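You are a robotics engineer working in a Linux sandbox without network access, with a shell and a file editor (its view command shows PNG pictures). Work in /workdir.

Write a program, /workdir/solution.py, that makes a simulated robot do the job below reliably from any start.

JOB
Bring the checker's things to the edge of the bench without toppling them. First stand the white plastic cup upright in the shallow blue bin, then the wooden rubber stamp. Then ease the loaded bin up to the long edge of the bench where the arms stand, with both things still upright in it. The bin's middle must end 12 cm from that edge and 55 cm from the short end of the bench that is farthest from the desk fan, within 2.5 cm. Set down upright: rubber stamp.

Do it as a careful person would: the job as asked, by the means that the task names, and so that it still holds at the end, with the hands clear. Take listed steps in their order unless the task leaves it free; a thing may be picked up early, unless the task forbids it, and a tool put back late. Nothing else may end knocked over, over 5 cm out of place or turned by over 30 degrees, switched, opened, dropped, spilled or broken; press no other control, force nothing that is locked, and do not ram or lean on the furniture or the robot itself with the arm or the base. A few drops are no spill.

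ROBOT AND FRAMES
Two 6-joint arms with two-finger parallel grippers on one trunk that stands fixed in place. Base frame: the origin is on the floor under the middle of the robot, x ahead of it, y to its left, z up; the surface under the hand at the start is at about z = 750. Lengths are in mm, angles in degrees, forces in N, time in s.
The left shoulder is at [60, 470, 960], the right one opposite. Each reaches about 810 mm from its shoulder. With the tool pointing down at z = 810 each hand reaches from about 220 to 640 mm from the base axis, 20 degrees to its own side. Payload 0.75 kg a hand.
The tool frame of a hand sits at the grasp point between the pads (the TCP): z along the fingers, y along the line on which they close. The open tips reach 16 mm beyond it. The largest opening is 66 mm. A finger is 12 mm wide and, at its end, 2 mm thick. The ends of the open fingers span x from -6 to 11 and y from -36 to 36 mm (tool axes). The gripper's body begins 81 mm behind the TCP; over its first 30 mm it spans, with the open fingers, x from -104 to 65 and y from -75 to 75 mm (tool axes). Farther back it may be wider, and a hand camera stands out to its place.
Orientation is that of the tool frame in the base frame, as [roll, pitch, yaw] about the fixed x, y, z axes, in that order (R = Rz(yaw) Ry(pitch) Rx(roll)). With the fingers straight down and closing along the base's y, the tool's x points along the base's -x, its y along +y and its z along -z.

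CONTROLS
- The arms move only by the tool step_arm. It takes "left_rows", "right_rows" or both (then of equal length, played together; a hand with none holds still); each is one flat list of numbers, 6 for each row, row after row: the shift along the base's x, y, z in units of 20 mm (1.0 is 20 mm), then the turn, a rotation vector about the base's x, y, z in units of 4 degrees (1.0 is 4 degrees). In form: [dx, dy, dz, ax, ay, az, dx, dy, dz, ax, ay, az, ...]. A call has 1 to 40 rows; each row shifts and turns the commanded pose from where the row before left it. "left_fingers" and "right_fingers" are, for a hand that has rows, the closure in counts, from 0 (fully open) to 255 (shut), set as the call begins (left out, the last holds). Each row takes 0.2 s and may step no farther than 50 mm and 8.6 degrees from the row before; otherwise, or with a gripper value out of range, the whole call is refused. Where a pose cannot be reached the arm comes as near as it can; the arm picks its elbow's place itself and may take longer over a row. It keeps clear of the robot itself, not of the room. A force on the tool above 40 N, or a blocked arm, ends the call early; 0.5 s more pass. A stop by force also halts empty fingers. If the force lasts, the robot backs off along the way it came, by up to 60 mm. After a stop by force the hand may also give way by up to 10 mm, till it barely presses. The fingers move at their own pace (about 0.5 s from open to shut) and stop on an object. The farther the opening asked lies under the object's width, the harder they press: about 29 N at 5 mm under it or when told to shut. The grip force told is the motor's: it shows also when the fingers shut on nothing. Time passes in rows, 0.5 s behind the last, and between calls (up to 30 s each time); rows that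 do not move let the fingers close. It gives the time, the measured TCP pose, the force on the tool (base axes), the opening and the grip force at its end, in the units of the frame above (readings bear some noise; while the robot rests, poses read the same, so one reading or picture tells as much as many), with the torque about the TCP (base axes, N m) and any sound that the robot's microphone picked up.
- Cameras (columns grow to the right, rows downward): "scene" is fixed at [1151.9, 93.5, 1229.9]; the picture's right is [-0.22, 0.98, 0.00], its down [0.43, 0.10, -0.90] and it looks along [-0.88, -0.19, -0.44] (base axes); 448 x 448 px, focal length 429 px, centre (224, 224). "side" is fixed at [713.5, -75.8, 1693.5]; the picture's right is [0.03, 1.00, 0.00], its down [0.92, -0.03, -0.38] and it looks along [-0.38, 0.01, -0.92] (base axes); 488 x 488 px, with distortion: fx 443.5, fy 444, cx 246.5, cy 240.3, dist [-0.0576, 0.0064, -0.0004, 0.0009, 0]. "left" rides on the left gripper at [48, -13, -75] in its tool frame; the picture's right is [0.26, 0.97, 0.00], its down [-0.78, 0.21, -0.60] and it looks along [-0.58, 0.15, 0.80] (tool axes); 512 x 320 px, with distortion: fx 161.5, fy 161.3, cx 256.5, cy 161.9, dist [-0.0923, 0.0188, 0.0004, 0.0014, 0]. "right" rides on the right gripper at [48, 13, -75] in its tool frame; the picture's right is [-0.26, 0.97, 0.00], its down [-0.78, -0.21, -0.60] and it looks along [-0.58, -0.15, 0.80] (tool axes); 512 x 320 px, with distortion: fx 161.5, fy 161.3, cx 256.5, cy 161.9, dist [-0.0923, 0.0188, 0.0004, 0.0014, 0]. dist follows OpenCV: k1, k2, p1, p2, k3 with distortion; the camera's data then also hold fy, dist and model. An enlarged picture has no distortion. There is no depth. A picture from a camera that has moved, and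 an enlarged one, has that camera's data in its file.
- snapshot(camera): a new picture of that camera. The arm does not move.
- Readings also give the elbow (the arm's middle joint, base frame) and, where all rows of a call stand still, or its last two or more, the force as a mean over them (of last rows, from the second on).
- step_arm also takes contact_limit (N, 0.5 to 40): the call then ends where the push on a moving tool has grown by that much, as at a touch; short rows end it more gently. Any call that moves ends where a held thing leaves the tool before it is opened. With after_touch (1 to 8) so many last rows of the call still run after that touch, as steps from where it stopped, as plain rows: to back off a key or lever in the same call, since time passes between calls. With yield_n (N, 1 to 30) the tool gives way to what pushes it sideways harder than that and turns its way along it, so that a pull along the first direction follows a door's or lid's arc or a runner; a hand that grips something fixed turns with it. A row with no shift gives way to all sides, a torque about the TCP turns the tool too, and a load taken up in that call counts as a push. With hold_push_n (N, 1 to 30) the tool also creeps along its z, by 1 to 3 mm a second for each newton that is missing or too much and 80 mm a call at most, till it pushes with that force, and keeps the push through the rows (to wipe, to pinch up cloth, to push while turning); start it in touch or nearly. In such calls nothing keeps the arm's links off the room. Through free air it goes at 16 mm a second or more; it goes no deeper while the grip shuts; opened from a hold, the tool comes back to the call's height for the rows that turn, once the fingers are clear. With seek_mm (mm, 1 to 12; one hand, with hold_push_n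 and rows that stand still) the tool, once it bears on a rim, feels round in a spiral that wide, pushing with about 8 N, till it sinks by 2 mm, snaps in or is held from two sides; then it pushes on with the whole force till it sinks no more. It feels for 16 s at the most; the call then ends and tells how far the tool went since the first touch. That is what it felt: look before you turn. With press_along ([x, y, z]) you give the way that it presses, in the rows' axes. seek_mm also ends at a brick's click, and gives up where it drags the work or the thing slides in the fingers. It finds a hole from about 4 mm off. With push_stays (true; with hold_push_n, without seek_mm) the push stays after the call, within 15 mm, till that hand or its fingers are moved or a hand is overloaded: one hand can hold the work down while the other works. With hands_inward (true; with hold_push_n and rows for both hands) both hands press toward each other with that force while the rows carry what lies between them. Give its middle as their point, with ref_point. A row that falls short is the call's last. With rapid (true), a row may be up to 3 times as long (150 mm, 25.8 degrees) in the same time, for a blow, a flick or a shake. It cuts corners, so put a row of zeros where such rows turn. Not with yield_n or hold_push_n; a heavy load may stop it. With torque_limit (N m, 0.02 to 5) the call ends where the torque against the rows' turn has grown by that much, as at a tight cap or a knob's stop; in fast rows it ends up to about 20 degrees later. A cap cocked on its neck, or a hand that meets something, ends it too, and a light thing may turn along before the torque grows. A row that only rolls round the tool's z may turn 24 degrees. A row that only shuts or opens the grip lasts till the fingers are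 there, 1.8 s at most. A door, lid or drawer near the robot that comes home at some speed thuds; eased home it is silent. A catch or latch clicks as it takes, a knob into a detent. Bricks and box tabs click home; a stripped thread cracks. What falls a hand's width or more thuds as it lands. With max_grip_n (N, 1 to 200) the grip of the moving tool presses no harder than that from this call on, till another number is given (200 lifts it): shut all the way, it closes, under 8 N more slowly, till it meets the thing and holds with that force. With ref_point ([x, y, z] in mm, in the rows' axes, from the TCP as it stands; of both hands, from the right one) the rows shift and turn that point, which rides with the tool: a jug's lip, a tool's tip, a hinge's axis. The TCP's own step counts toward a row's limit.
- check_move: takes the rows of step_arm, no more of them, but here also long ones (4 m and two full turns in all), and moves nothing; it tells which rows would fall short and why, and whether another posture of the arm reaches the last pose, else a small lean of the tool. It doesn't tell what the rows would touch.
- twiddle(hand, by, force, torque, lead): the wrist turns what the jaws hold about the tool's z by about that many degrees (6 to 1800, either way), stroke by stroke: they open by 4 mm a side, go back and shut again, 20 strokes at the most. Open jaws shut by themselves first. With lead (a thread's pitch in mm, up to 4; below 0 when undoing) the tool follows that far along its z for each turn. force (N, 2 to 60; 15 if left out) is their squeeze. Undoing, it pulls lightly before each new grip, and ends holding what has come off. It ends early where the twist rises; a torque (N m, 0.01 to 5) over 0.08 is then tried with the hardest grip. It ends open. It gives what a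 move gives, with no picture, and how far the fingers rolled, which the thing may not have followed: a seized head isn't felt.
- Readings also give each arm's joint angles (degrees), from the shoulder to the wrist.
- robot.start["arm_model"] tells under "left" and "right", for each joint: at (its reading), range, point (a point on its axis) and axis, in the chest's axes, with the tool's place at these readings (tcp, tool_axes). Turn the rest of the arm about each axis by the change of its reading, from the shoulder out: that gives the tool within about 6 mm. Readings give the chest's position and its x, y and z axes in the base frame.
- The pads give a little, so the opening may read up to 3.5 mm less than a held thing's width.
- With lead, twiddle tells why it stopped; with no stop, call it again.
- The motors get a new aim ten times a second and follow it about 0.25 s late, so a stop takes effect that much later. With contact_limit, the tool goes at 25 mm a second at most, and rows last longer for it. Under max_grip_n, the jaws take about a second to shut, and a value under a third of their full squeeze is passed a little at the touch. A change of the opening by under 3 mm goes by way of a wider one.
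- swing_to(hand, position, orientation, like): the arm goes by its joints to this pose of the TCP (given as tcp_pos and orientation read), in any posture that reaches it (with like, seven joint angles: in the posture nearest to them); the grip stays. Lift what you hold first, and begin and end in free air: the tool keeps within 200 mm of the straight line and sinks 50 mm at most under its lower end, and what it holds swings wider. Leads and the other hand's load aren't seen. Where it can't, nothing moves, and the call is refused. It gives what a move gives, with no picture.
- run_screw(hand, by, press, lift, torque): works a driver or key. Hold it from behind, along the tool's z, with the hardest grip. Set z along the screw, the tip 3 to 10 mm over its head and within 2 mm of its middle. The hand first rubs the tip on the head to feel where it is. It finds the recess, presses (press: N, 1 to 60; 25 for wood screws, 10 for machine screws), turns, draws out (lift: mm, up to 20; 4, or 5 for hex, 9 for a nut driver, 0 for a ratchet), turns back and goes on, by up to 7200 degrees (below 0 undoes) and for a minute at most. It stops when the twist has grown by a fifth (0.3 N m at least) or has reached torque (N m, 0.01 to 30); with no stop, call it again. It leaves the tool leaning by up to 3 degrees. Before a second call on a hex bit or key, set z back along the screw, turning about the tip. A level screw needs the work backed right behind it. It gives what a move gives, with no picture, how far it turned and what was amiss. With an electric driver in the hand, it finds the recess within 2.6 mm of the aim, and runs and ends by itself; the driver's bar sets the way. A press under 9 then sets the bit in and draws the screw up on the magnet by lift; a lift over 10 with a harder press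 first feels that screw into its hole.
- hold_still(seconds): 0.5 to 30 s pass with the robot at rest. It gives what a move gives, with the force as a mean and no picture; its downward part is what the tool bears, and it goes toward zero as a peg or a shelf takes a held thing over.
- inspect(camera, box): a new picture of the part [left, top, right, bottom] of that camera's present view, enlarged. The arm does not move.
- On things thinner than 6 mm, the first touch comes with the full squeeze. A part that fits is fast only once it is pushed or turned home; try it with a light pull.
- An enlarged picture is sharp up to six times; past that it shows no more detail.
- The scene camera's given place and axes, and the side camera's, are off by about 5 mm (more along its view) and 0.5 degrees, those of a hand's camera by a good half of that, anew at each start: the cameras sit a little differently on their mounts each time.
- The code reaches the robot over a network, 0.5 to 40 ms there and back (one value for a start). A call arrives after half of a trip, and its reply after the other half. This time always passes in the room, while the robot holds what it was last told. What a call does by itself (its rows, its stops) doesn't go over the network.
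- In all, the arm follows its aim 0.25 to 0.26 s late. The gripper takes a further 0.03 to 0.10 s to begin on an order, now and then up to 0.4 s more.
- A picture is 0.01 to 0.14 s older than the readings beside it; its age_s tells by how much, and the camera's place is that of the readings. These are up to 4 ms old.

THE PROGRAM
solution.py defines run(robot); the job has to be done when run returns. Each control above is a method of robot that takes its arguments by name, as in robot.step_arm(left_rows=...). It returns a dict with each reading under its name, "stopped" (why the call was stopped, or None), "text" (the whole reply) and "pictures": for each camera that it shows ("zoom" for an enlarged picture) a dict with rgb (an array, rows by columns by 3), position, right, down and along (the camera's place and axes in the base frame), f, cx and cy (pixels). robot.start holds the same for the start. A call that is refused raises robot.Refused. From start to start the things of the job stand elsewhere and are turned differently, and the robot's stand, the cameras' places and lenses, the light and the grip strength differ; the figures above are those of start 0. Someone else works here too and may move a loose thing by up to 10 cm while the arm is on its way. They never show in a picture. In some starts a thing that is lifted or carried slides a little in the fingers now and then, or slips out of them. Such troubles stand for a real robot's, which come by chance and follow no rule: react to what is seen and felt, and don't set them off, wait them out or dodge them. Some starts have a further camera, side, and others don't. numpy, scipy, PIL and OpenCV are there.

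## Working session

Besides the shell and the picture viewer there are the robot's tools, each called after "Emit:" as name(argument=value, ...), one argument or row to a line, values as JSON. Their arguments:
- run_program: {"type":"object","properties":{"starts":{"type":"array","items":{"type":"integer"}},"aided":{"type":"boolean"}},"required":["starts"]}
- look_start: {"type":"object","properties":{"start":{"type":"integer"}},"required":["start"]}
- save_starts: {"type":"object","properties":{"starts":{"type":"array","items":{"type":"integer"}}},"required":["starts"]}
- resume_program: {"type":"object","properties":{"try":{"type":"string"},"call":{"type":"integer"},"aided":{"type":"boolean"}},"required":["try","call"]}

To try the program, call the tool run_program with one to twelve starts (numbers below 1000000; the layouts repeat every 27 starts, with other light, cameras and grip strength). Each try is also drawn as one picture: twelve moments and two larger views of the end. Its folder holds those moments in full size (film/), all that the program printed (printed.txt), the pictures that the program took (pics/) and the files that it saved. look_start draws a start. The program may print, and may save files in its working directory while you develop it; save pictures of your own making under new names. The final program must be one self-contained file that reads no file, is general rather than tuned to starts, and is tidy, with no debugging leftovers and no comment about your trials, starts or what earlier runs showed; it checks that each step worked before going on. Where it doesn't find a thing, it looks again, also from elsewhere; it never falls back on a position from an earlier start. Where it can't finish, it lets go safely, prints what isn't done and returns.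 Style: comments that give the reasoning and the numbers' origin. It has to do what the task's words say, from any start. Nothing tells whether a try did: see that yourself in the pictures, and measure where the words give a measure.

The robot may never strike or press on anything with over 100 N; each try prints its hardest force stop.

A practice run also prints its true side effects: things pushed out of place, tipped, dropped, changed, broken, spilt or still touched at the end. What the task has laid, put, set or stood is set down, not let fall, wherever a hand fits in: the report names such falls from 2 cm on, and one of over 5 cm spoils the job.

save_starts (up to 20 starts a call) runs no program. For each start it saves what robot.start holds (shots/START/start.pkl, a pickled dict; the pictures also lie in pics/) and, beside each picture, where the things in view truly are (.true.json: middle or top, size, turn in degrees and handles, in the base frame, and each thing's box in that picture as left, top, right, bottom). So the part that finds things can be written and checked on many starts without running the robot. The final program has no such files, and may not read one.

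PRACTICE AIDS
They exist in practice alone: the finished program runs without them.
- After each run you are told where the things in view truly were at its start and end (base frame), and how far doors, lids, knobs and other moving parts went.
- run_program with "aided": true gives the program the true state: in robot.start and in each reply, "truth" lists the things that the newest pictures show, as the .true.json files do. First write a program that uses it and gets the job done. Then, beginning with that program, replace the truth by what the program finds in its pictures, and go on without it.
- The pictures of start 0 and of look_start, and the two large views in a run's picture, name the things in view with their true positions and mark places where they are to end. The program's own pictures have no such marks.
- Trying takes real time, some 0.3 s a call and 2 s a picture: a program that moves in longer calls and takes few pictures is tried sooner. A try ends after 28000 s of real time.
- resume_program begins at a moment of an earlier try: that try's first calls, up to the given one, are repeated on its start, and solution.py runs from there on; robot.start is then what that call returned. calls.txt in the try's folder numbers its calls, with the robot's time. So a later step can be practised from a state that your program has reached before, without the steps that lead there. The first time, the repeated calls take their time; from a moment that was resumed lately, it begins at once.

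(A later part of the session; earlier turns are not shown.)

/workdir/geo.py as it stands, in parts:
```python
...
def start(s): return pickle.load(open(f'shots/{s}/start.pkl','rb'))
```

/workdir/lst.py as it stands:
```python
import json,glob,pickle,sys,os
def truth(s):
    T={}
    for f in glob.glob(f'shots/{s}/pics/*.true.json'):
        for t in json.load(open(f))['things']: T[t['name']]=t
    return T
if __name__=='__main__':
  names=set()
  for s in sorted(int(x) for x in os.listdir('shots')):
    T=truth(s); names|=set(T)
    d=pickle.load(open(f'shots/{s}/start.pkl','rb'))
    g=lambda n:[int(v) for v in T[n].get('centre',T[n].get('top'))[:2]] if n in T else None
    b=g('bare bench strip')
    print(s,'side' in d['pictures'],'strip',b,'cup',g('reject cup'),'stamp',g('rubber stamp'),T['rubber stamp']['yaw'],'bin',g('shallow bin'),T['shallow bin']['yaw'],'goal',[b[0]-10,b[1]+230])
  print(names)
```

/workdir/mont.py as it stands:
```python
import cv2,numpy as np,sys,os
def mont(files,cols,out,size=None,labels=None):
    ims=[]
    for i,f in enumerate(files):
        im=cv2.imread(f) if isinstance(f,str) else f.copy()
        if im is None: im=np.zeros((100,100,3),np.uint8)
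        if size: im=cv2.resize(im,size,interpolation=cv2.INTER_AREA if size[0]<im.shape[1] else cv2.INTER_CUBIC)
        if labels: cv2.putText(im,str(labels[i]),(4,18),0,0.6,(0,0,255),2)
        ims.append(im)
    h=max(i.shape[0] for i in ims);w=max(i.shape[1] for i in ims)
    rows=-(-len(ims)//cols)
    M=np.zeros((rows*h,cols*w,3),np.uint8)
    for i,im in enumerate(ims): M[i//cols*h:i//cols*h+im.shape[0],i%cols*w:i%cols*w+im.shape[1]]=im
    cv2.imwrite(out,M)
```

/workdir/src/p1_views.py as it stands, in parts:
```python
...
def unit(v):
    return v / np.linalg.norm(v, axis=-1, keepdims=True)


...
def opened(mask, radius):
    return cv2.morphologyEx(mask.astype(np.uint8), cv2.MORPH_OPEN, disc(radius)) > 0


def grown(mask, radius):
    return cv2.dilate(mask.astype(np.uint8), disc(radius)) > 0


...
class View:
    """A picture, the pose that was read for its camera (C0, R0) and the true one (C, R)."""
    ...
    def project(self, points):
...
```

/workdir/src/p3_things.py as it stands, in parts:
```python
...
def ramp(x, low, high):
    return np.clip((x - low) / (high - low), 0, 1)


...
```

```bash
cd /workdir && cat src/p1_views.py src/p2_map.py
```

```text
import itertools

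import cv2
import numpy as np
from scipy import optimize, spatial
from scipy.spatial.transform import Rotation

BENCH_Z = 750.0
UP = np.array([0.0, 0.0, 1.0])


def unit(v):
    return v / np.linalg.norm(v, axis=-1, keepdims=True)


def turn(rotvec):
    return Rotation.from_rotvec(rotvec).as_matrix()


def rotvec_of(matrix):
    return Rotation.from_matrix(matrix).as_rotvec()


def disc(radius):
    return cv2.getStructuringElement(cv2.MORPH_ELLIPSE, (2 * radius + 1, 2 * radius + 1))


def opened(mask, radius):
    return cv2.morphologyEx(mask.astype(np.uint8), cv2.MORPH_OPEN, disc(radius)) > 0


def grown(mask, radius):
    return cv2.dilate(mask.astype(np.uint8), disc(radius)) > 0


def sample(image, uv):
    """Bilinear values of an image at pixel places of any array shape."""
    flat = uv.reshape(-1, 2).astype(np.float32)
    count = len(flat)
    # cv2.remap takes maps of under 32767 columns, so the list is folded.
    folded = np.pad(flat, ((0, -count % 1024), (0, 0))).reshape(-1, 1024, 2)
    out = cv2.remap(image, folded, None, cv2.INTER_LINEAR, borderMode=cv2.BORDER_REPLICATE)
    return out.reshape((-1,) + image.shape[2:])[:count].reshape(uv.shape[:-1] + image.shape[2:])


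class View:
    """A picture, the pose that was read for its camera (C0, R0) and the true one (C, R)."""

    def __init__(self, picture, camera):
        self.camera = camera
        self.rgb = np.ascontiguousarray(picture["rgb"])
        self.f = np.array([picture["f"], picture.get("fy", picture["f"])], float)
        # The given centre counts from a pixel's corner, OpenCV from its middle.
        self.centre = np.array([picture["cx"], picture["cy"]], float) - 0.5
        self.dist = np.array(picture.get("dist", np.zeros(5)), float)
        u, _, vt = np.linalg.svd(np.array([picture[k] for k in ("right", "down", "along")], float).T)
        self.C0, self.R0 = np.array(picture["position"], float), u @ vt
        self.C, self.R = self.C0.copy(), self.R0.copy()
        self.size = np.array(self.rgb.shape[1::-1])
        self._classify()

    def _classify(self):
        """Marks the black robot and the blue bin, and balances the colours on the rest."""
        rgb = self.rgb.astype(np.float32) + 1
        self.level = np.percentile(rgb.max(2), 85)
        self.blue = opened((rgb[..., 2] > 1.9 * rgb[..., 0]) & (rgb[..., 2] > 60), 2)
        self.dark = opened(rgb.max(2) < 0.36 * self.level, 3) & ~self.blue
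        self.free = ~grown(self.dark | opened(self.blue, 7), 2)
        self.clear = ~grown(self.dark, 1)
        self.white = np.zeros(2)
        self.likeness = {}

    def project(self, points):
        local = (np.asarray(points, float) - self.C) @ self.R
        xy = np.clip(local[..., :2] / np.maximum(local[..., 2:], 1e-3), -4, 4)
        x, y = xy[..., 0], xy[..., 1]
        k1, k2, p1, p2, k3 = self.dist
        r2 = x * x + y * y
        gain = 1 + r2 * (k1 + r2 * (k2 + r2 * k3))
        bent = np.stack([x * gain + 2 * p1 * x * y + p2 * (r2 + 2 * x * x),
                         y * gain + 2 * p2 * x * y + p1 * (r2 + 2 * y * y)], -1)
        return bent * self.f + self.centre

    def rays(self, uv):
        """Unit rays in the camera's own axes."""
        K = np.array([[self.f[0], 0, self.centre[0]], [0, self.f[1], self.centre[1]], [0, 0, 1]])
        xy = cv2.undistortPoints(np.asarray(uv, float).reshape(-1, 1, 2), K, self.dist).reshape(-1, 2)
        return unit(np.c_[xy, np.ones(len(xy))])

    def at_height(self, uv, z):
        rays = self.rays(uv) @ self.R.T
        return self.C + rays * ((z - self.C[2]) / rays[:, 2:])

    def inside(self, uv, margin=0):
        return ((uv >= margin) & (uv <= self.size - 1 - margin)).all(-1)

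    def shows(self, uv, mask):
        index = np.clip(np.rint(uv), 0, self.size - 1).astype(int)
        return self.inside(uv) & mask[index[..., 1], index[..., 0]]


# The plan is a picture of the bench top from straight above: rows along x, columns along y.
CELL = 2.0
PLAN_ORIGIN = np.array([100.0, -1000.0])
PLAN_SHAPE = (400, 1000)
PATCH = 10


def plan_points(z=BENCH_Z):
    rows, columns = np.indices(PLAN_SHAPE)
    return np.dstack([PLAN_ORIGIN[0] + CELL * rows, PLAN_ORIGIN[1] + CELL * columns, np.full(PLAN_SHAPE, z)])


def plan_to_base(cells):
    cells = np.asarray(cells, float).reshape(-1, 2)
    return np.c_[PLAN_ORIGIN + CELL * cells[:, ::-1], np.full(len(cells), BENCH_Z)]


class Plan:
    """A view laid flat on the bench top."""
    POINTS = plan_points()

    def __init__(self, view):
        uv = view.project(self.POINTS).astype(np.float32)
        steps = [np.linalg.norm(np.gradient(uv, axis=axis), axis=2) for axis in (0, 1)]
        self.sharpness = np.minimum(*steps) / CELL
        self.valid = view.shows(uv, view.free) & (self.sharpness > 1 / 7)
        self.rgb = cv2.remap(view.rgb, uv, None, cv2.INTER_LINEAR).astype(np.float32)
        weight = self.valid.astype(np.float32)[..., None]
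        mean = cv2.blur(self.rgb * weight, (25, 25)) / (cv2.blur(weight, (25, 25))[..., None] + 1e-3)
        self.detail = cv2.GaussianBlur((self.rgb / (mean + 10) - mean / (mean + 10)) * weight, (0, 0), 0.8)


def match_plans(a, b, reach, most=150):
    """Places on plan a and the same places on plan b, sought up to `reach` mm apart."""
    span = int(reach / CELL)
    usable = cv2.blur((a.valid & b.valid).astype(np.float32), (2 * PATCH + 1,) * 2) > 0.9
    border = PATCH + span
    usable[:border] = usable[-border:] = usable[:, :border] = usable[:, -border:] = False
    corners = cv2.goodFeaturesToTrack(a.detail[..., 1], most, 0.01, 9, mask=usable.astype(np.uint8), blockSize=9)
    here, there = [], []
    for u, v in ([] if corners is None else corners.reshape(-1, 2).astype(int)):
        patch = a.detail[v - PATCH:v + PATCH + 1, u - PATCH:u + PATCH + 1]
        window = b.detail[v - border:v + border + 1, u - border:u + border + 1]
        score = cv2.matchTemplate(window, patch, cv2.TM_CCOEFF_NORMED)
        _, best, _, (i, j) = cv2.minMaxLoc(score)
        if best > 0.6 and 0 < i < 2 * span and 0 < j < 2 * span:
            here.append((u, v))
            there.append((u - span + i + peak_offset(score[j, i - 1:i + 2]),
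                          v - span + j + peak_offset(score[j - 1:j + 2, i])))
    if len(here) < 10:
        return np.zeros((0, 3)), np.zeros((0, 3))
    here, there = np.array(here, float), np.array(there)
    _, good = cv2.findHomography(here, there, cv2.RANSAC, 1.2)
    good = np.zeros(len(here), bool) if good is None or good.sum() < 10 else good.ravel() > 0
    return plan_to_base(here[good]), plan_to_base(there[good])


def peak_offset(three):
    bend = three[0] - 2 * three[1] + three[2]
    return 0.5 * (three[0] - three[2]) / bend if bend < 0 else 0.0


def ground_and_slope(view, rays):
    """Where camera rays meet the bench, the slope of that by the camera's shift and turn, and its blur."""
    d = rays @ view.R.T
    arm = d * ((BENCH_Z - view.C[2]) / d[:, 2:])
    by_shift = np.eye(3)[:2] - (d[:, :2] / d[:, 2:])[:, :, None] * UP
    by_turn = np.cross(arm[:, None, :], by_shift)
    blur = np.linalg.norm(arm, axis=1) / view.f[0] * rays[:, 2] / np.sqrt(np.abs(d[:, 2]))
    return (view.C + arm)[:, :2], np.concatenate([by_shift, by_turn], 2), blur


def adjust(views, ties):
    """Bundle adjustment of the views' poses on the flat bench."""
    slot = {id(view): slice(6 * k, 6 * k + 6) for k, view in enumerate(views)}
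    for step in range(12):
        normal, pull = np.zeros((6 * len(views),) * 2), np.zeros(6 * len(views))
        for view in views:
            own = slot[id(view)]
            trust = np.repeat([6.0, np.radians(3.0 if view.camera in ("left", "right") else 0.5)], 3) ** -2.0
            normal[own, own] += np.diag(trust)
            pull[own] -= trust * np.r_[view.C - view.C0, rotvec_of(view.R @ view.R0.T)]
        for a, rays_a, b, rays_b in ties:
            place, slope, blur = ground_and_slope(a, rays_a)
            slopes = [(a, slope)]
            if b is None:
                other = rays_b[:, :2]
            else:
                other, slope, blur_b = ground_and_slope(b, rays_b)
                slopes.append((b, -slope))
                blur = np.hypot(blur, blur_b)
            miss = place - other
            for view, slope in slopes:
                # A miss counts relative to the cameras' height, or shrinking the whole scene would pay.
                slope[:, :, 2] -= miss / ((view.C[2] - BENCH_Z) * len(slopes))
            sigma = 0.3 + 0.25 * blur
            weight = sigma ** -2 / (1 + (miss ** 2).sum(1) / (sigma * max(1.5, 20 / 2 ** step)) ** 2)
            for view, slope in slopes:
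                pull[slot[id(view)]] -= np.einsum("n,nij,ni->j", weight, slope, miss)
                for second, second_slope in slopes:
                    normal[slot[id(view)], slot[id(second)]] += np.einsum("n,nij,nik->jk", weight, slope, second_slope)
        change = np.linalg.solve(normal, pull)
        for view in views:
            shift, twist = change[slot[id(view)]].reshape(2, 3)
            view.C, view.R = view.C + shift, turn(twist) @ view.R


def rays_to(view, points):
    return unit(points - view.C) @ view.R


def tie_views(views, reach, same_camera=False):
    plans = [Plan(view) for view in views]
    ties = []
    for (a, plan_a), (b, plan_b) in itertools.combinations(zip(views, plans), 2):
        if same_camera and a.camera != b.camera:
            continue
        here, there = match_plans(plan_a, plan_b, reach, 80)
        if len(here):
            ties.append((a, rays_to(a, here), b, rays_to(b, there)))
    adjust(views, ties)
    return ties
```

```bash
cd /workdir && cat src/p3_things.py; cat dev.py; cat t3.py; cat t7.py
```

```text
def lathe(profile, count=32):
    """Points on the rings (radius, height) of a turned body."""
    angle = np.linspace(0, 2 * np.pi, count, endpoint=False)
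    return np.concatenate([np.c_[r * np.cos(angle), r * np.sin(angle), np.full(count, z)] for r, z in profile])


def slab(levels):
    """Points on the rounded rectangles (length in x, length in y, corner radius, height) of a box."""
    points = []
    for x, y, r, z in levels:
        for a in np.radians(np.arange(0, 360, 18) + 9):
            c, s = np.cos(a), np.sin(a)
            points.append([np.sign(c) * (x / 2 - r) + r * c, np.sign(s) * (y / 2 - r) + r * s, z])
    return np.array(points)


def ramp(x, low, high):
    return np.clip((x - low) / (high - low), 0, 1)


class Shape:
    """A thing's convex parts (origin: middle of its foot), its colour test and the ways it can rest."""

    def __init__(self, name, parts, colour, rests):
        self.name, self.parts, self.colour, self.rests = name, parts, colour, rests
        self.points = np.concatenate(parts)
        self.middle = (self.points.min(0) + self.points.max(0)) / 2

    def resting(self, lean, yaw, xy, floor):
        R = turn(UP * yaw) @ turn(np.radians(lean))
        p = np.r_[xy - (R @ self.middle)[:2], floor - (self.points @ R.T)[:, 2].min()]
        return Thing(self, R, p)


class Thing:
    """A shape at a pose, with how well the pictures bore it out (0 to 1)."""

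    def __init__(self, shape, R, p, quality=0.0):
        self.shape, self.R, self.p, self.quality = shape, R, p, quality

    def placed(self, points):
        return np.asarray(points, float) @ self.R.T + self.p

    def local(self, points):
        return (points - self.p) @ self.R

    def moved(self, R, shift):
        return Thing(self.shape, R @ self.R, R @ self.p + shift, self.quality)

    @property
    def middle(self):
        return self.placed(self.shape.middle)

    @property
    def tilt(self):
        return np.degrees(np.arccos(np.clip(self.R[2, 2], -1, 1)))

    @property
    def lowest(self):
        return self.placed(self.shape.points)[:, 2].min()


CUP_TOP, CUP_RADIUS, CUP_TAPER = 100.0, 36.3, np.radians(4.3)
CUP = Shape("cup", [lathe([(26, 0), (29, 3), (CUP_RADIUS, CUP_TOP)])],
            lambda red, yellow, light: (ramp(np.abs(red), 0.075, 0.035) * ramp(np.abs(yellow), 0.14, 0.08)
                                        * ramp(light, 0.22, 0.34)),
            [((0, 0, 0), 1), ((85.7, 0, 0), 12), ((180, 0, 0), 1)])
KNOB_HEIGHT, KNOB_RADIUS = 61.0, 15.0
STAMP = Shape("stamp", [slab([(58, 30, 2, 0), (58, 30, 2, 17)]), lathe([(9, 17), (7, 32)], 16),
                        lathe([(7, 32), (10.5, 44), (15, 56), (15, 65), (11.5, 72), (6, 76)], 24)],
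              lambda red, yellow, light: ramp(yellow, 0.09, 0.21) * ramp(red, 0.06, 0.14),
              [((0, 0, 0), -6), ((90, 0, 0), 16), ((0, 106, 0), 16)])
BIN_SIZE, BIN_TOP, BIN_LIP, BIN_FLOOR = np.array([212.0, 305.0]), 78.0, 14.0, 4.0
BIN = Shape("bin", [slab([(212, 305, 18, 63), (212, 305, 18, 76), (208, 301, 16, BIN_TOP)]),
                    slab([(182, 275, 14, 0), (192, 285, 14, 63)])],
            lambda red, yellow, light: ramp(red + yellow, -0.5, -1.1) * ramp(light, 0.05, 0.1),
            [((0, 0, 0), -12)])


def likeness(view, shape):
    """How much each pixel has the shape's colour (0 to 1)."""
    if shape not in view.likeness:
        rgb = cv2.GaussianBlur(view.rgb.astype(np.float32), (0, 0), 0.6)
        log = np.log(rgb + 8)
        red, yellow = log[..., 0] - log[..., 1] - view.white[0], log[..., 1] - log[..., 2] - view.white[1]
        view.likeness[shape] = shape.colour(red, yellow, rgb.max(2) / view.level).astype(np.float32)
    return view.likeness[shape]


def white_of(plans):
    """The colour cast of a camera, from the cloth's white stripes."""
    pixels = np.concatenate([plan.rgb[plan.valid & plan.on_bench] for plan in plans])
    pixels = pixels[(pixels.max(1) < 250) & (pixels.sum(1) > np.percentile(pixels.sum(1), 30))]
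    log = np.log(pixels + 8)
    red, yellow = log[:, 0] - log[:, 1], log[:, 1] - log[:, 2]
    white = np.percentile(red, 20)
    return np.array([white, np.median(yellow[np.abs(red - white) < 0.015])])


def over_bin(bin_, points, margin=0.0):
    return (np.abs(bin_.local(points)[..., :2]) < BIN_SIZE / 2 + margin).all(-1)


def behind_wall(bin_, points, view):
    """Whether a wall of the bin stands between the points and the camera."""
    if bin_ is None:
        return np.zeros(points.shape[:-1], bool)
    rise = np.clip((bin_.p[2] + BIN_TOP - points[..., 2:]) / np.maximum(view.C[2] - points[..., 2:], 1), 0, 1)
    at_rim = points + rise * (view.C - points)
    within = over_bin(bin_, points, -BIN_LIP)
    crosses = over_bin(bin_, at_rim) | over_bin(bin_, (points + at_rim) / 2)
    return (rise[..., 0] > 0) & np.where(within, ~over_bin(bin_, at_rim, -BIN_LIP - 3), crosses)


def outline(thing, view):
    """Points of the thing that lie on its outline in this view, and the outward way from each."""
    parts = [thing.placed(part) for part in thing.shape.parts]
    ahead = unit(unit(np.concatenate(parts) - view.C).mean(0))
    across = unit(np.cross(ahead, [0.6, 0.8, 0.01]))
    axes = np.array([across, np.cross(ahead, across), ahead]).T

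    def flat(points):
        local = (points - view.C) @ axes
        return local[:, :2] / np.maximum(local[:, 2:], 1e-3)

    hulls = [part[cv2.convexHull(flat(part).astype(np.float32), returnPoints=False).ravel()] for part in parts]
    walls = [unit(np.cross(np.roll(hull, -1, 0) - view.C, hull - view.C)) for hull in hulls]
    spacing = max(np.ptp(thing.shape.points, axis=0).max() / 30, 2 * np.linalg.norm(thing.middle - view.C) / view.f[0])
    points, outward = [], []
    for hull, wall in zip(hulls, walls):
        edge = np.roll(hull, -1, 0) - hull
        lengths = np.linalg.norm(np.cross(edge, unit(hull - view.C)), axis=1)
        ends = np.cumsum(lengths)
        along = np.arange(spacing / 2, ends[-1], spacing)
        k = np.searchsorted(ends, along)
        spots = hull[k] + edge[k] * (1 - (ends[k] - along) / lengths[k])[:, None]
        free = np.ones(len(k), bool)
        for other in walls:
            if other is not wall:
                free &= ((spots - view.C) @ other.T).max(1) > 0.5
        points.append(spots[free])
        outward.append(wall[k][free])
    return np.concatenate(points), np.concatenate(outward)


def edge_profiles(thing, view, reach, bin_):
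    """Samples the picture across the outline. Gives the points, their outward ways, the offsets (mm),
    how much the thing seems to end at each offset, and whether that could be seen."""
    points, outward = outline(thing, view)
    pixel = np.linalg.norm(thing.middle - view.C) / view.f[0]
    step = max(0.4 * pixel, reach / 20)
    width = int(max(2.5, 2 * pixel) / step) + 1
    count = int(reach / step) + 1
    offsets = step * (np.arange(-count - width, count + width) + 0.5)
    uv = view.project(points[:, None] + offsets[:, None] * outward[:, None])

    def either_side(values):
        total = np.cumsum(np.pad(values, ((0, 0), (1, 0))), 1)
        means = (total[:, width:] - total[:, :-width]) / width
        return means[:, :-width], means[:, width:]

    seen = sum(either_side(~view.shows(uv, view.clear) | behind_wall(bin_, points, view)[:, None])) == 0
    inner, outer = either_side(sample(likeness(view, thing.shape), uv))
    contrast = inner - outer
    if thing.shape is CUP and reach < 4:
        # Before a white stripe of the cloth the cup's edge shows in brightness alone.
        inner_light, outer_light = either_side(np.log(sample(view.rgb, uv)[..., 1] + 8.0))
        contrast += 0.8 * np.minimum(inner, outer) * ramp(np.abs(inner_light - outer_light), 0.03, 0.12)
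    return points, outward, step * np.arange(-count, count + 1), contrast * seen, seen


def fit(thing, views, bin_=None, reaches=(12, 8, 5, 3), loose=False):
    """Moves the thing until its outline lies on the pictures' edges: over its floor, or if loose in all six ways."""
    first = thing
    trust = np.repeat([20.0, 0.4], 3) ** -2.0
    if not loose:
        trust[[2, 3, 4]] = 1e9
    for reach in reaches:
        slopes, misses, weights = [], [], []
        for view in views:
            points, outward, offsets, contrast, seen = edge_profiles(thing, view, reach, bin_)
            best = (contrast * (1 - 0.4 * (offsets / reach) ** 2)).argmax(1)
            rows = np.arange(len(best))
            strength = contrast[rows, best] * seen[rows, np.maximum(best - 1, 0)] * seen[rows, (best + 1) % len(offsets)]
            pixel = np.linalg.norm(points - view.C, axis=1) / view.f[0]
            slopes.append(np.c_[outward, np.cross(points - thing.middle, outward)])
            misses.append(offsets[best])
            weights.append(ramp(strength, 0.25, 0.7) / (1 + pixel ** 2))
        slopes, misses, weights = map(np.concatenate, (slopes, misses, weights))
        so_far = np.r_[thing.middle - first.middle, rotvec_of(thing.R @ first.R.T)]
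        change = np.zeros(6)
        for scale in (1.0, 0.5, 0.3):
            robust = weights / (1 + ((misses - slopes @ change) / (scale * reach)) ** 2) ** 2
            change = np.linalg.solve((slopes.T * robust) @ slopes + np.diag(trust),
                                     slopes.T @ (robust * misses) - trust * so_far)
        R = turn(change[3:])
        thing = thing.moved(R, thing.middle + change[:3] - R @ thing.middle)
    thing.quality = quality(thing, views, bin_)
    return thing


def quality(thing, views, bin_):
    """The share of the outline that has the thing's colour inside it and another outside."""
    total = weight = 0.0
    for view in views:
        _, _, _, contrast, seen = edge_profiles(thing, view, 1.5, bin_)
        seen = seen.all(1)
        if len(seen):
            total += contrast.max(1)[seen].sum() / len(seen)
            weight += seen.mean()
    return total / max(weight, 0.4)


def floor_under(bin_, xy):
    return BENCH_Z + (BIN_FLOOR if bin_ is not None and over_bin(bin_, np.r_[xy, BENCH_Z], -BIN_LIP) else 0)


def search(shape, views, low, high, bin_=None, tries=3):
    """The best fit of the shape, standing or lying, anywhere between the corners low and high."""
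    cell = np.ptp(shape.points, axis=0).max() / 20
    pad = 14
    xs, ys = (np.arange(a - pad * cell, b + pad * cell, cell) for a, b in zip(low, high))
    heights = np.arange(8, 100, 16)
    grid = np.stack(np.meshgrid(xs, ys, BENCH_Z + heights, indexing="ij"), -1)
    votes, voters = np.zeros(grid.shape[:3], np.float32), np.zeros(grid.shape[:3], np.float32)
    for view in views:
        uv = view.project(grid)
        seen = view.shows(uv, view.clear) & ~behind_wall(bin_, grid, view)
        votes += seen * sample(likeness(view, shape), uv)
        voters += seen
    votes = (votes + 0.05) / (voters + 0.2)
    found = []
    for lean, yaws in shape.rests:
        yaws = np.linspace(0, np.pi if yaws < 0 else 2 * np.pi, abs(yaws), endpoint=False)
        scores = np.array([match_volume(votes, shape.resting(lean, yaw, np.zeros(2), 0), cell, heights) for yaw in yaws])
        scores = scores[:, pad:-pad, pad:-pad]
        for _ in range(tries):
            k, i, j = np.unravel_index(scores.argmax(), scores.shape)
            if scores[k, i, j] < 0.2:
                break
            xy = np.array([xs[pad + i], ys[pad + j]])
            guess = shape.resting(lean, yaws[k], xy, floor_under(bin_, xy))
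            found.append(fit(guess, views, bin_, reaches=(4 * cell, 3 * cell, 2 * cell, 5, 3)))
            scores[:, max(i - 6, 0):i + 7, max(j - 6, 0):j + 7] = 0
    return sorted(found, key=lambda thing: -thing.quality)


def match_volume(votes, thing, cell, heights):
    """For each place, the mean vote inside the thing less half the mean vote round it."""
    span = np.arange(-14, 15) * cell
    grid = np.stack(np.meshgrid(span, span, heights, indexing="ij"), -1)
    depth = np.full(grid.shape[:3], np.inf)
    for part in thing.shape.parts:
        faces = spatial.ConvexHull(part).equations
        depth = np.minimum(depth, (thing.local(grid) @ faces[:, :3].T + faces[:, 3]).max(-1))
    inside, around = depth < 0, (depth > cell) & (depth < 4 * cell)
    kernel = (inside / inside.sum() - 0.5 * around / around.sum()).astype(np.float32)
    return sum(cv2.filter2D(votes[..., k], -1, kernel[..., k]) for k in range(len(heights)))
import glob,pickle,sys,time
exec(''.join(open(f).read() for f in sorted(glob.glob('/workdir/src/p[1-5]*.py'))))
from mont import mont
from lst import truth
np.set_printoptions(precision=1,suppress=True,linewidth=200)
def draw(v,things,k=2,crop=None):
    im=cv2.resize(v.rgb[...,::-1],None,fx=k,fy=k,interpolation=cv2.INTER_CUBIC)
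    for t in things:
        for u in v.project(outline(t,v)[0]): cv2.circle(im,tuple(np.rint((u+.5)*k-.5).astype(int).tolist()),1,(0,0,255),-1)
    if crop:
        u=np.rint(np.clip(v.project(things[0].middle)*k,crop,v.size*k-crop)).astype(int); im=im[u[1]-crop:u[1]+crop,u[0]-crop:u[0]+crop]
    return im
def yaw_of(t): return np.degrees(np.arctan2(t.R[1,0],t.R[0,0]))
exec(open('src/p1_views.py').read())
import pickle
np.set_printoptions(precision=1,suppress=True,linewidth=200)
J=[0,1,3,4,5,6]
def chain(m,q):
    R=np.eye(3);t=np.zeros(3);P=[];A=[]
    for j in J:
        p=R@m['point'][j]+t;a=R@m['axis'][j];P.append(p);A.append(a)
        r=turn(unit(a)*np.radians(q[j]-m['at'][j]));R=r@R;t=r@(t-p)+p
    return np.array(P)+[0,0,960],np.array(A),R@m['tcp']+t+[0,0,960],R@np.array(m['tool_axes']).T
for s in (0,6,15,19):
    L=pickle.load(open(f'runs/005_start{s}/log.pkl','rb'))
    V=[(View(p,c),r) for n,k,r in L for c,p in r['pictures'].items() if c!='zoom' and not(n=='start' and c in('scene','side'))][:-1]
    for (v,r),(C,R) in zip(V,pickle.load(open(f'v/poses{s}.pkl','rb'))): v.C,v.R=C,R
    for h in('left','right'):
        A=[];b=[];fk=[]
        for v,r in V:
            if v.camera!=h: continue
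            P,X,p,R=chain(L[0][2]['arm_model'][h],r[h+'_joint angles']); fk.append(p-r[h+'_tcp_pos'])
            Jm=np.r_[np.cross(X,v.C0-P).T*np.pi/180,X.T*3]
            M=np.zeros((6,6));M[:3,:3]=R;M[3:,3:]=R*3
            G=np.zeros((6,4));G[:3,:3]=np.eye(3);G[:3,3]=np.cross(UP,v.C0)*np.pi/180;G[5,3]=3
            A.append(np.c_[Jm,M,G]);b.append(np.r_[v.C-v.C0,3*np.degrees(rotvec_of(v.R@v.R0.T))])
        A=np.vstack(A);b=np.concatenate(b);sg=np.r_[[3]*6,[3]*3,[.3]*3,[3]*3,.5]
        x=np.linalg.solve(A.T@A+np.diag(sg**-2.),A.T@b)
        e=(b-A@x).reshape(-1,6)/[1,1,1,3,3,3]
        print(s,h,x,'rms',np.round(e.std(0),2).tolist(),'fk',np.abs(fk).max(0))
from dev import *
ims=[]
for s in (0,6,15,19):
    L=pickle.load(open(f'runs/005_start{s}/log.pkl','rb'))
    V=[View(p,c) for n,k,r in L for c,p in r['pictures'].items() if c!='zoom' and not(n=='start' and c in('scene','side'))][:-1]
    for v,(C,R) in zip(V,pickle.load(open(f'v/poses{s}.pkl','rb'))): v.C,v.R=C,R
    T=truth(s)
    for cam in('left','right','scene','side'):
        P=[Plan(v) for v in V if v.camera==cam]; X=Plan.POINTS
        for p in P: p.on_bench=(X[...,0]>300)&(X[...,0]<600)&(abs(X[...,1])<500)
        w=white_of(P)
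        for v in V:
            if v.camera==cam: v.white=w
    S=V[:12]
    t=time.time();b=search(BIN,S,(300,-400),(750,400))[0]
    print(s,'bin',b.p,b.p[:2]-T['shallow bin']['centre'][:2],round(yaw_of(b),1),round(b.quality,2),round(time.time()-t,1))
    for sh,n in((CUP,'reject cup'),(STAMP,'rubber stamp')):
        for name,W in(('survey',S),('h1',[V[14 if sh is STAMP else 15]]),('h2',[V[16 if sh is STAMP else 17]])):
            t=time.time();F=search(sh,W,(200,-600),(750,600),b)
            print('   ',sh.name,name,[(np.round(f.middle[:2]-T[n]['centre'][:2],1).tolist(),round(f.tilt),round(float(f.quality),2)) for f in F[:3]],round(time.time()-t,1))
        ims.append(draw(W[0],F[:1],3,170))
    ims+=[draw(V[-1],[b],1),draw(V[10],[b],1)[120:440]]
mont(ims,4,'v/a.png')
```

```bash
cd /workdir && cat mont.py lst.py && cat > t8.py <<'E'
from dev import *
ims=[]
for s in (0,6,15,19):
    L=pickle.load(open(f'runs/005_start{s}/log.pkl','rb'))
    P=[(c,p) for n,k,r in L for c,p in r['pictures'].items() if c!='zoom']
    print([c for c,p in P])
    for i in (10,14,15): ims.append(P[i][1]['rgb'][...,::-1])
mont(ims,3,'v/a.png')
E
python3 t8.py
```

```text
import cv2,numpy as np,sys,os
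def mont(files,cols,out,size=None,labels=None):
    ims=[]
    for i,f in enumerate(files):
        im=cv2.imread(f) if isinstance(f,str) else f.copy()
        if im is None: im=np.zeros((100,100,3),np.uint8)
        if size: im=cv2.resize(im,size,interpolation=cv2.INTER_AREA if size[0]<im.shape[1] else cv2.INTER_CUBIC)
        if labels: cv2.putText(im,str(labels[i]),(4,18),0,0.6,(0,0,255),2)
        ims.append(im)
    h=max(i.shape[0] for i in ims);w=max(i.shape[1] for i in ims)
    rows=-(-len(ims)//cols)
    M=np.zeros((rows*h,cols*w,3),np.uint8)
    for i,im in enumerate(ims): M[i//cols*h:i//cols*h+im.shape[0],i%cols*w:i%cols*w+im.shape[1]]=im
    cv2.imwrite(out,M)
import json,glob,pickle,sys,os
def truth(s):
    T={}
    for f in glob.glob(f'shots/{s}/pics/*.true.json'):
        for t in json.load(open(f))['things']: T[t['name']]=t
    return T
if __name__=='__main__':
  names=set()
  for s in sorted(int(x) for x in os.listdir('shots')):
    T=truth(s); names|=set(T)
    d=pickle.load(open(f'shots/{s}/start.pkl','rb'))
    g=lambda n:[int(v) for v in T[n].get('centre',T[n].get('top'))[:2]] if n in T else None
    b=g('bare bench strip')
    print(s,'side' in d['pictures'],'strip',b,'cup',g('reject cup'),'stamp',g('rubber stamp'),T['rubber stamp']['yaw'],'bin',g('shallow bin'),T['shallow bin']['yaw'],'goal',[b[0]-10,b[1]+230])
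  print(names)
['scene', 'right', 'left', 'side', 'left', 'right', 'left', 'right', 'left', 'right', 'left', 'right', 'scene', 'side', 'left', 'right', 'left', 'right', 'left', 'right', 'left', 'right', 'right', 'right', 'right']
['scene', 'right', 'left', 'side', 'left', 'right', 'left', 'right', 'left', 'right', 'left', 'right', 'scene', 'side', 'left', 'right', 'left', 'right', 'left', 'right', 'left', 'right', 'right', 'right', 'right']
['scene', 'right', 'left', 'side', 'left', 'right', 'left', 'right', 'left', 'right', 'left', 'right', 'scene', 'side', 'left', 'right', 'left', 'right', 'left', 'right', 'left', 'right', 'right', 'right', 'right']
['scene', 'right', 'left', 'side', 'left', 'right', 'left', 'right', 'left', 'right', 'left', 'right', 'scene', 'side', 'left', 'right', 'left', 'right', 'left', 'right', 'left', 'right', 'right', 'right', 'right']
```

View /workdir/v/a.png

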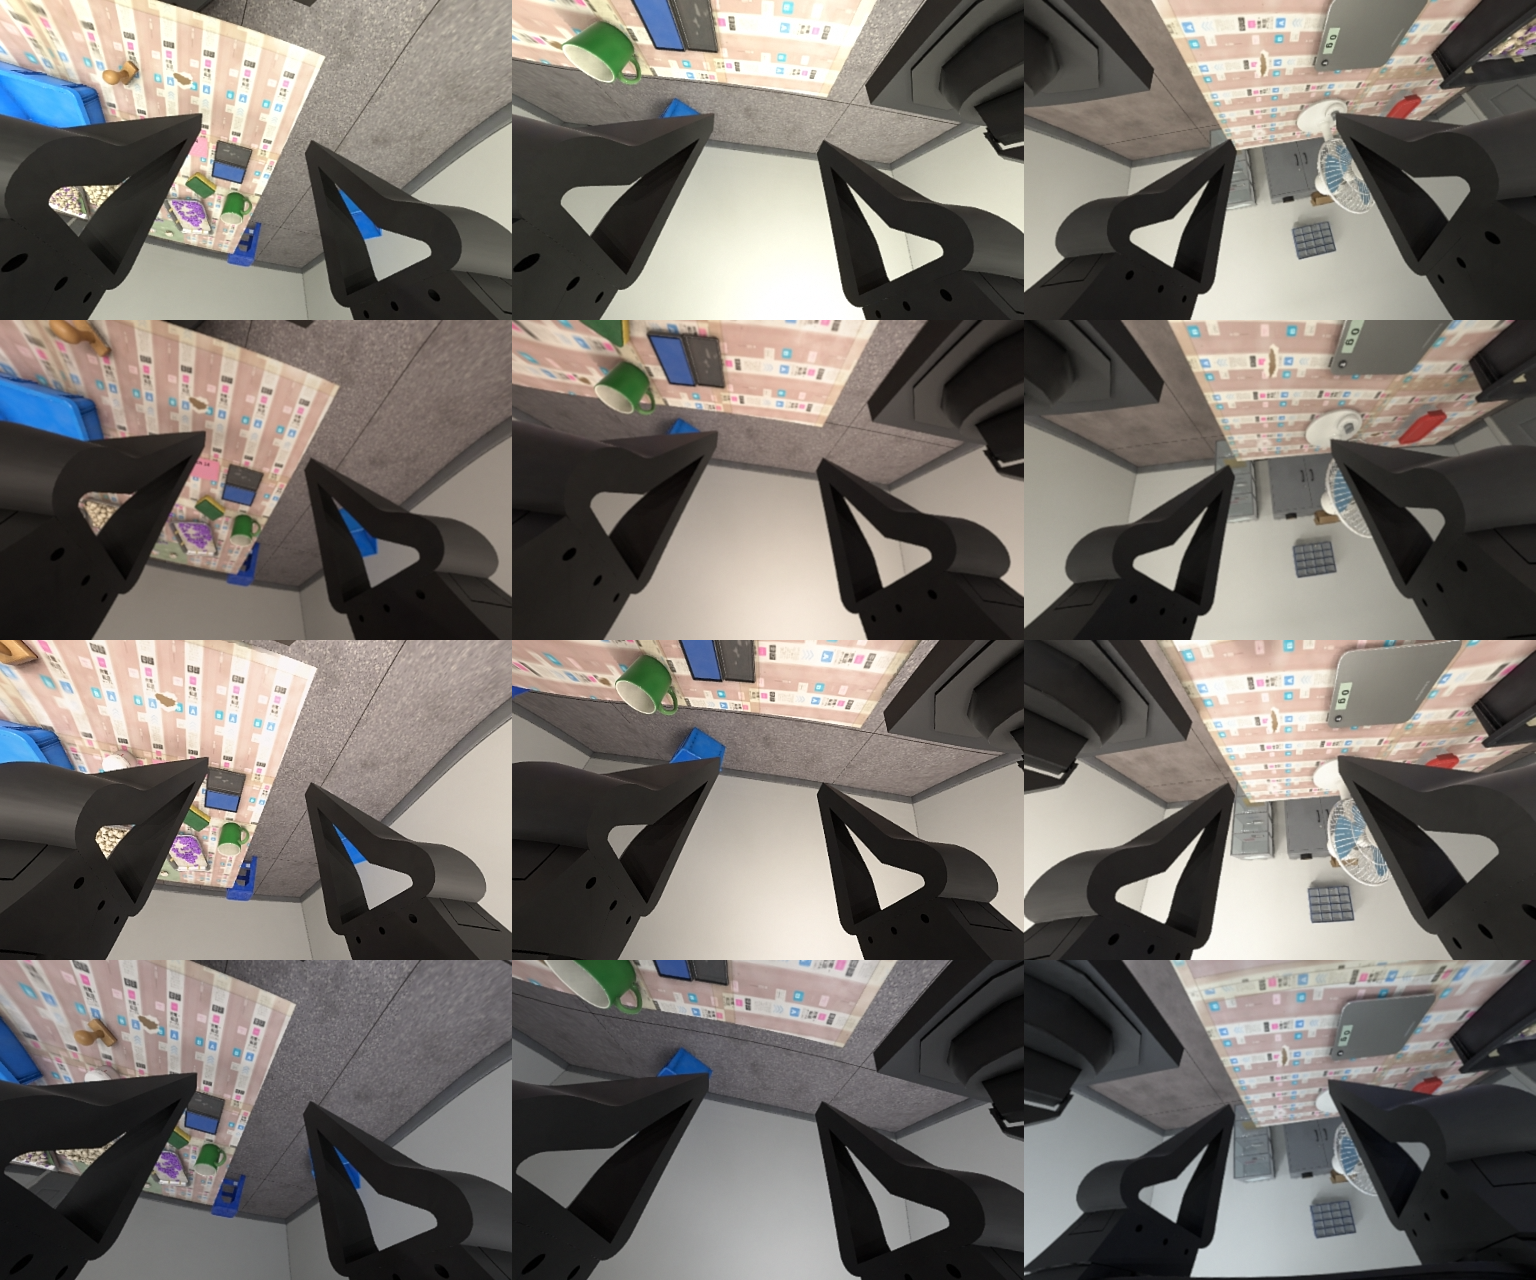

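```bash
cd /workdir && cat > t9.py <<'E'
from dev import *
def tool_of(r,h): return Rotation.from_euler('xyz',r[h+'_orientation'],degrees=True).as_matrix(),np.array(r[h+'_tcp_pos'])
ims=[]
out={'left':[],'right':[]}
for s in range(40):
    r=pickle.load(open(f'shots/{s}/start.pkl','rb'))
    for h in('left','right'):
        v=View(r['pictures'][h],h); R,p=tool_of(r,h)
        out[h].append(np.r_[R.T@(v.C0-p),(R.T@v.R0).ravel()*100,v.f,v.centre])
        if s<8:
            im=cv2.resize(v.rgb[...,::-1],None,fx=3,fy=3,interpolation=cv2.INTER_CUBIC)
            for P in [(x,y,16) for x in(-6,6) for y in(-33,33)]:
                u=v.project(R@P+p); cv2.circle(im,tuple(np.rint((u+.5)*3-.5).astype(int).tolist()),2,(0,0,255),-1)
            ims.append(im[270:520,520:1020])
for h in out: print(np.mean(out[h],0),np.std(out[h],0))
mont(ims,4,'v/a.png')
E
python3 t9.py
```

```text
[ 48.3 -12.7 -75.3  25.6 -77.6 -57.7  96.7  20.5  15.3  -0.  -59.7  80.3 161.5 161.3 256.  161.4] [0.7 0.7 0.2 0.1 0.1 0.1 0.  0.1 0.1 0.1 0.1 0.1 0.  0.  0.  0. ]
[ 48.3  12.9 -75.  -25.6 -77.6 -57.7  96.7 -20.6 -15.2  -0.  -59.7  80.3 161.5 161.3 256.  161.4] [0.7 0.7 0.2 0.1 0.1 0.1 0.  0.1 0.1 0.1 0.1 0.1 0.  0.  0.  0. ]
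```

View /workdir/v/a.png

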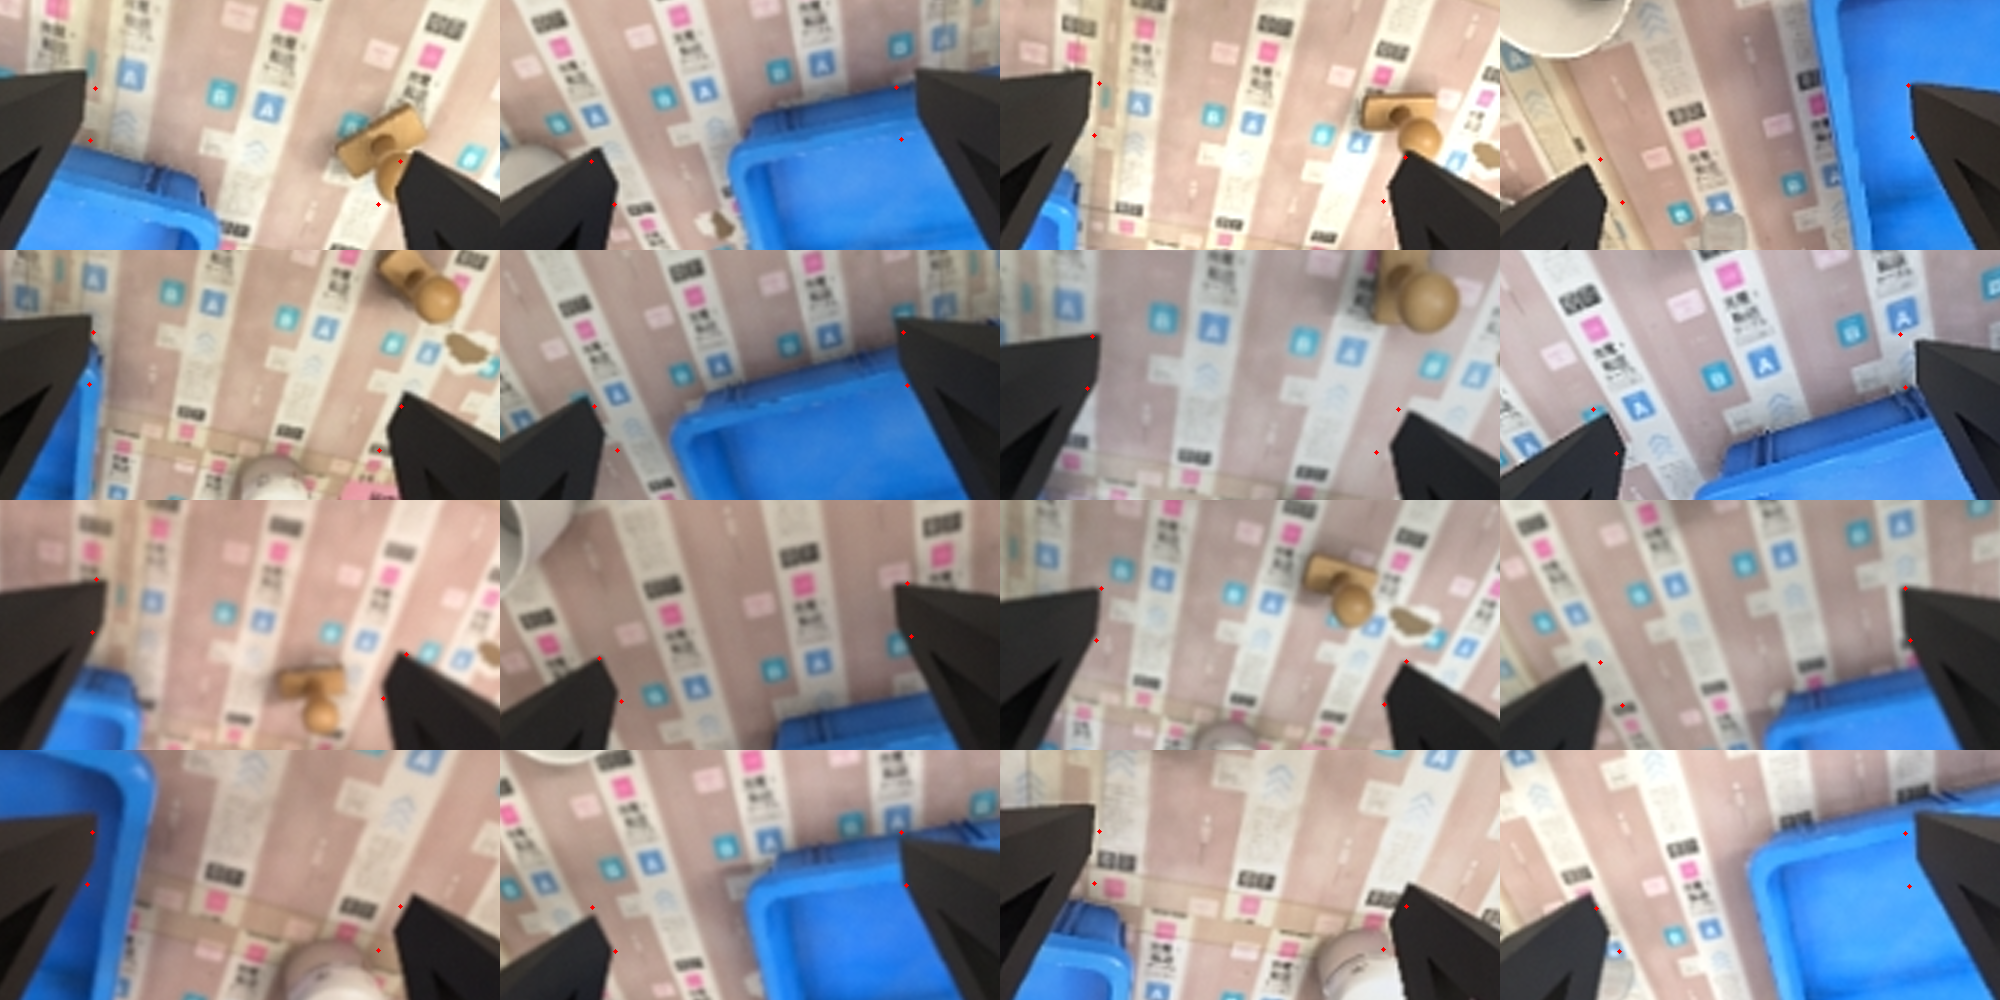

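```bash
cd /workdir && cat > t9.py <<'E'
from dev import *
def tool_of(r,h): return Rotation.from_euler('xyz',r[h+'_orientation'],degrees=True).as_matrix(),np.array(r[h+'_tcp_pos'])
def mount(h):
    s=1 if h=='left' else -1
    R=np.array([[.256*s,-.776,-.577],[.967,.205*s,.153*s],[0,-.597,.803]]);u,_,vt=np.linalg.svd(R)
    return u@vt,np.array([48.3,-12.8*s,-75.1])
def corners(v,h,tips):
    import copy
    w=copy.copy(v); w.R,w.C=mount(h)
    bright=v.rgb.max(2).astype(np.float32)/v.level
    soft=cv2.GaussianBlur(ramp(bright,.3,.55).astype(np.float32),(0,0),.8)
    seen=[]
    for tip in tips:
        u=w.project(tip); way=unit(w.project(tip+[2,-np.sign(tip[1]),2])-u)
        ys,xs=np.nonzero(opened(bright<.42,1)&grown(v.dark,4)); P=np.c_[xs,ys]; P=P[np.linalg.norm(P-u,axis=1)<22]
        c=P[(P@way).argmax()].astype(np.float32)
        c=cv2.cornerSubPix(soft,c.reshape(1,1,2),(4,4),(-1,-1),(3,30,.01)).ravel()
        seen.append(c)
    seen=np.array(seen)
    def res(x):
        return np.r_[(w.project(tips-x)-seen).ravel()/.5,x/3]
    o=optimize.least_squares(res,np.zeros(3))
    return o.x,o.fun[:4]*.5,seen
tips=np.array([[6,-33,16],[6,33,16.]])
ims=[]
for h in('left','right'):
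    X=[];F=[]
    for s in range(40):
        r=pickle.load(open(f'shots/{s}/start.pkl','rb'))
        v=View(r['pictures'][h],h)
        x,f,seen=corners(v,h,tips);X.append(x);F.append(f)
        if s>=32:
            im=cv2.resize(v.rgb[...,::-1],None,fx=3,fy=3,interpolation=cv2.INTER_CUBIC)
            for u in seen: cv2.circle(im,tuple(np.rint((u+.5)*3-.5).astype(int).tolist()),1,(0,0,255),-1)
            ims.append(im[300:480,560:980])
    X=np.array(X);F=np.array(F)
    print(h,X.mean(0),X.std(0),np.abs(X).max(0),F.mean(0),F.std(0),np.abs(F).max(0))
mont(ims,4,'v/a.png')
E
python3 t9.py
```

```text
left [-2.5  0.2  1.7] [2.3 1.6 2.5] [6.1 3.5 7. ] [ 0.   0.2 -0.  -0.2] [0.1 0.2 0.1 0.3] [0.2 0.7 0.2 0.9]
right [-2.5 -0.3  1. ] [2.5 1.5 2.6] [7.5 3.4 6.8] [-0.  -0.3  0.   0.3] [0.3 1.2 0.3 1.1] [1.9 7.7 1.5 7.1]
```

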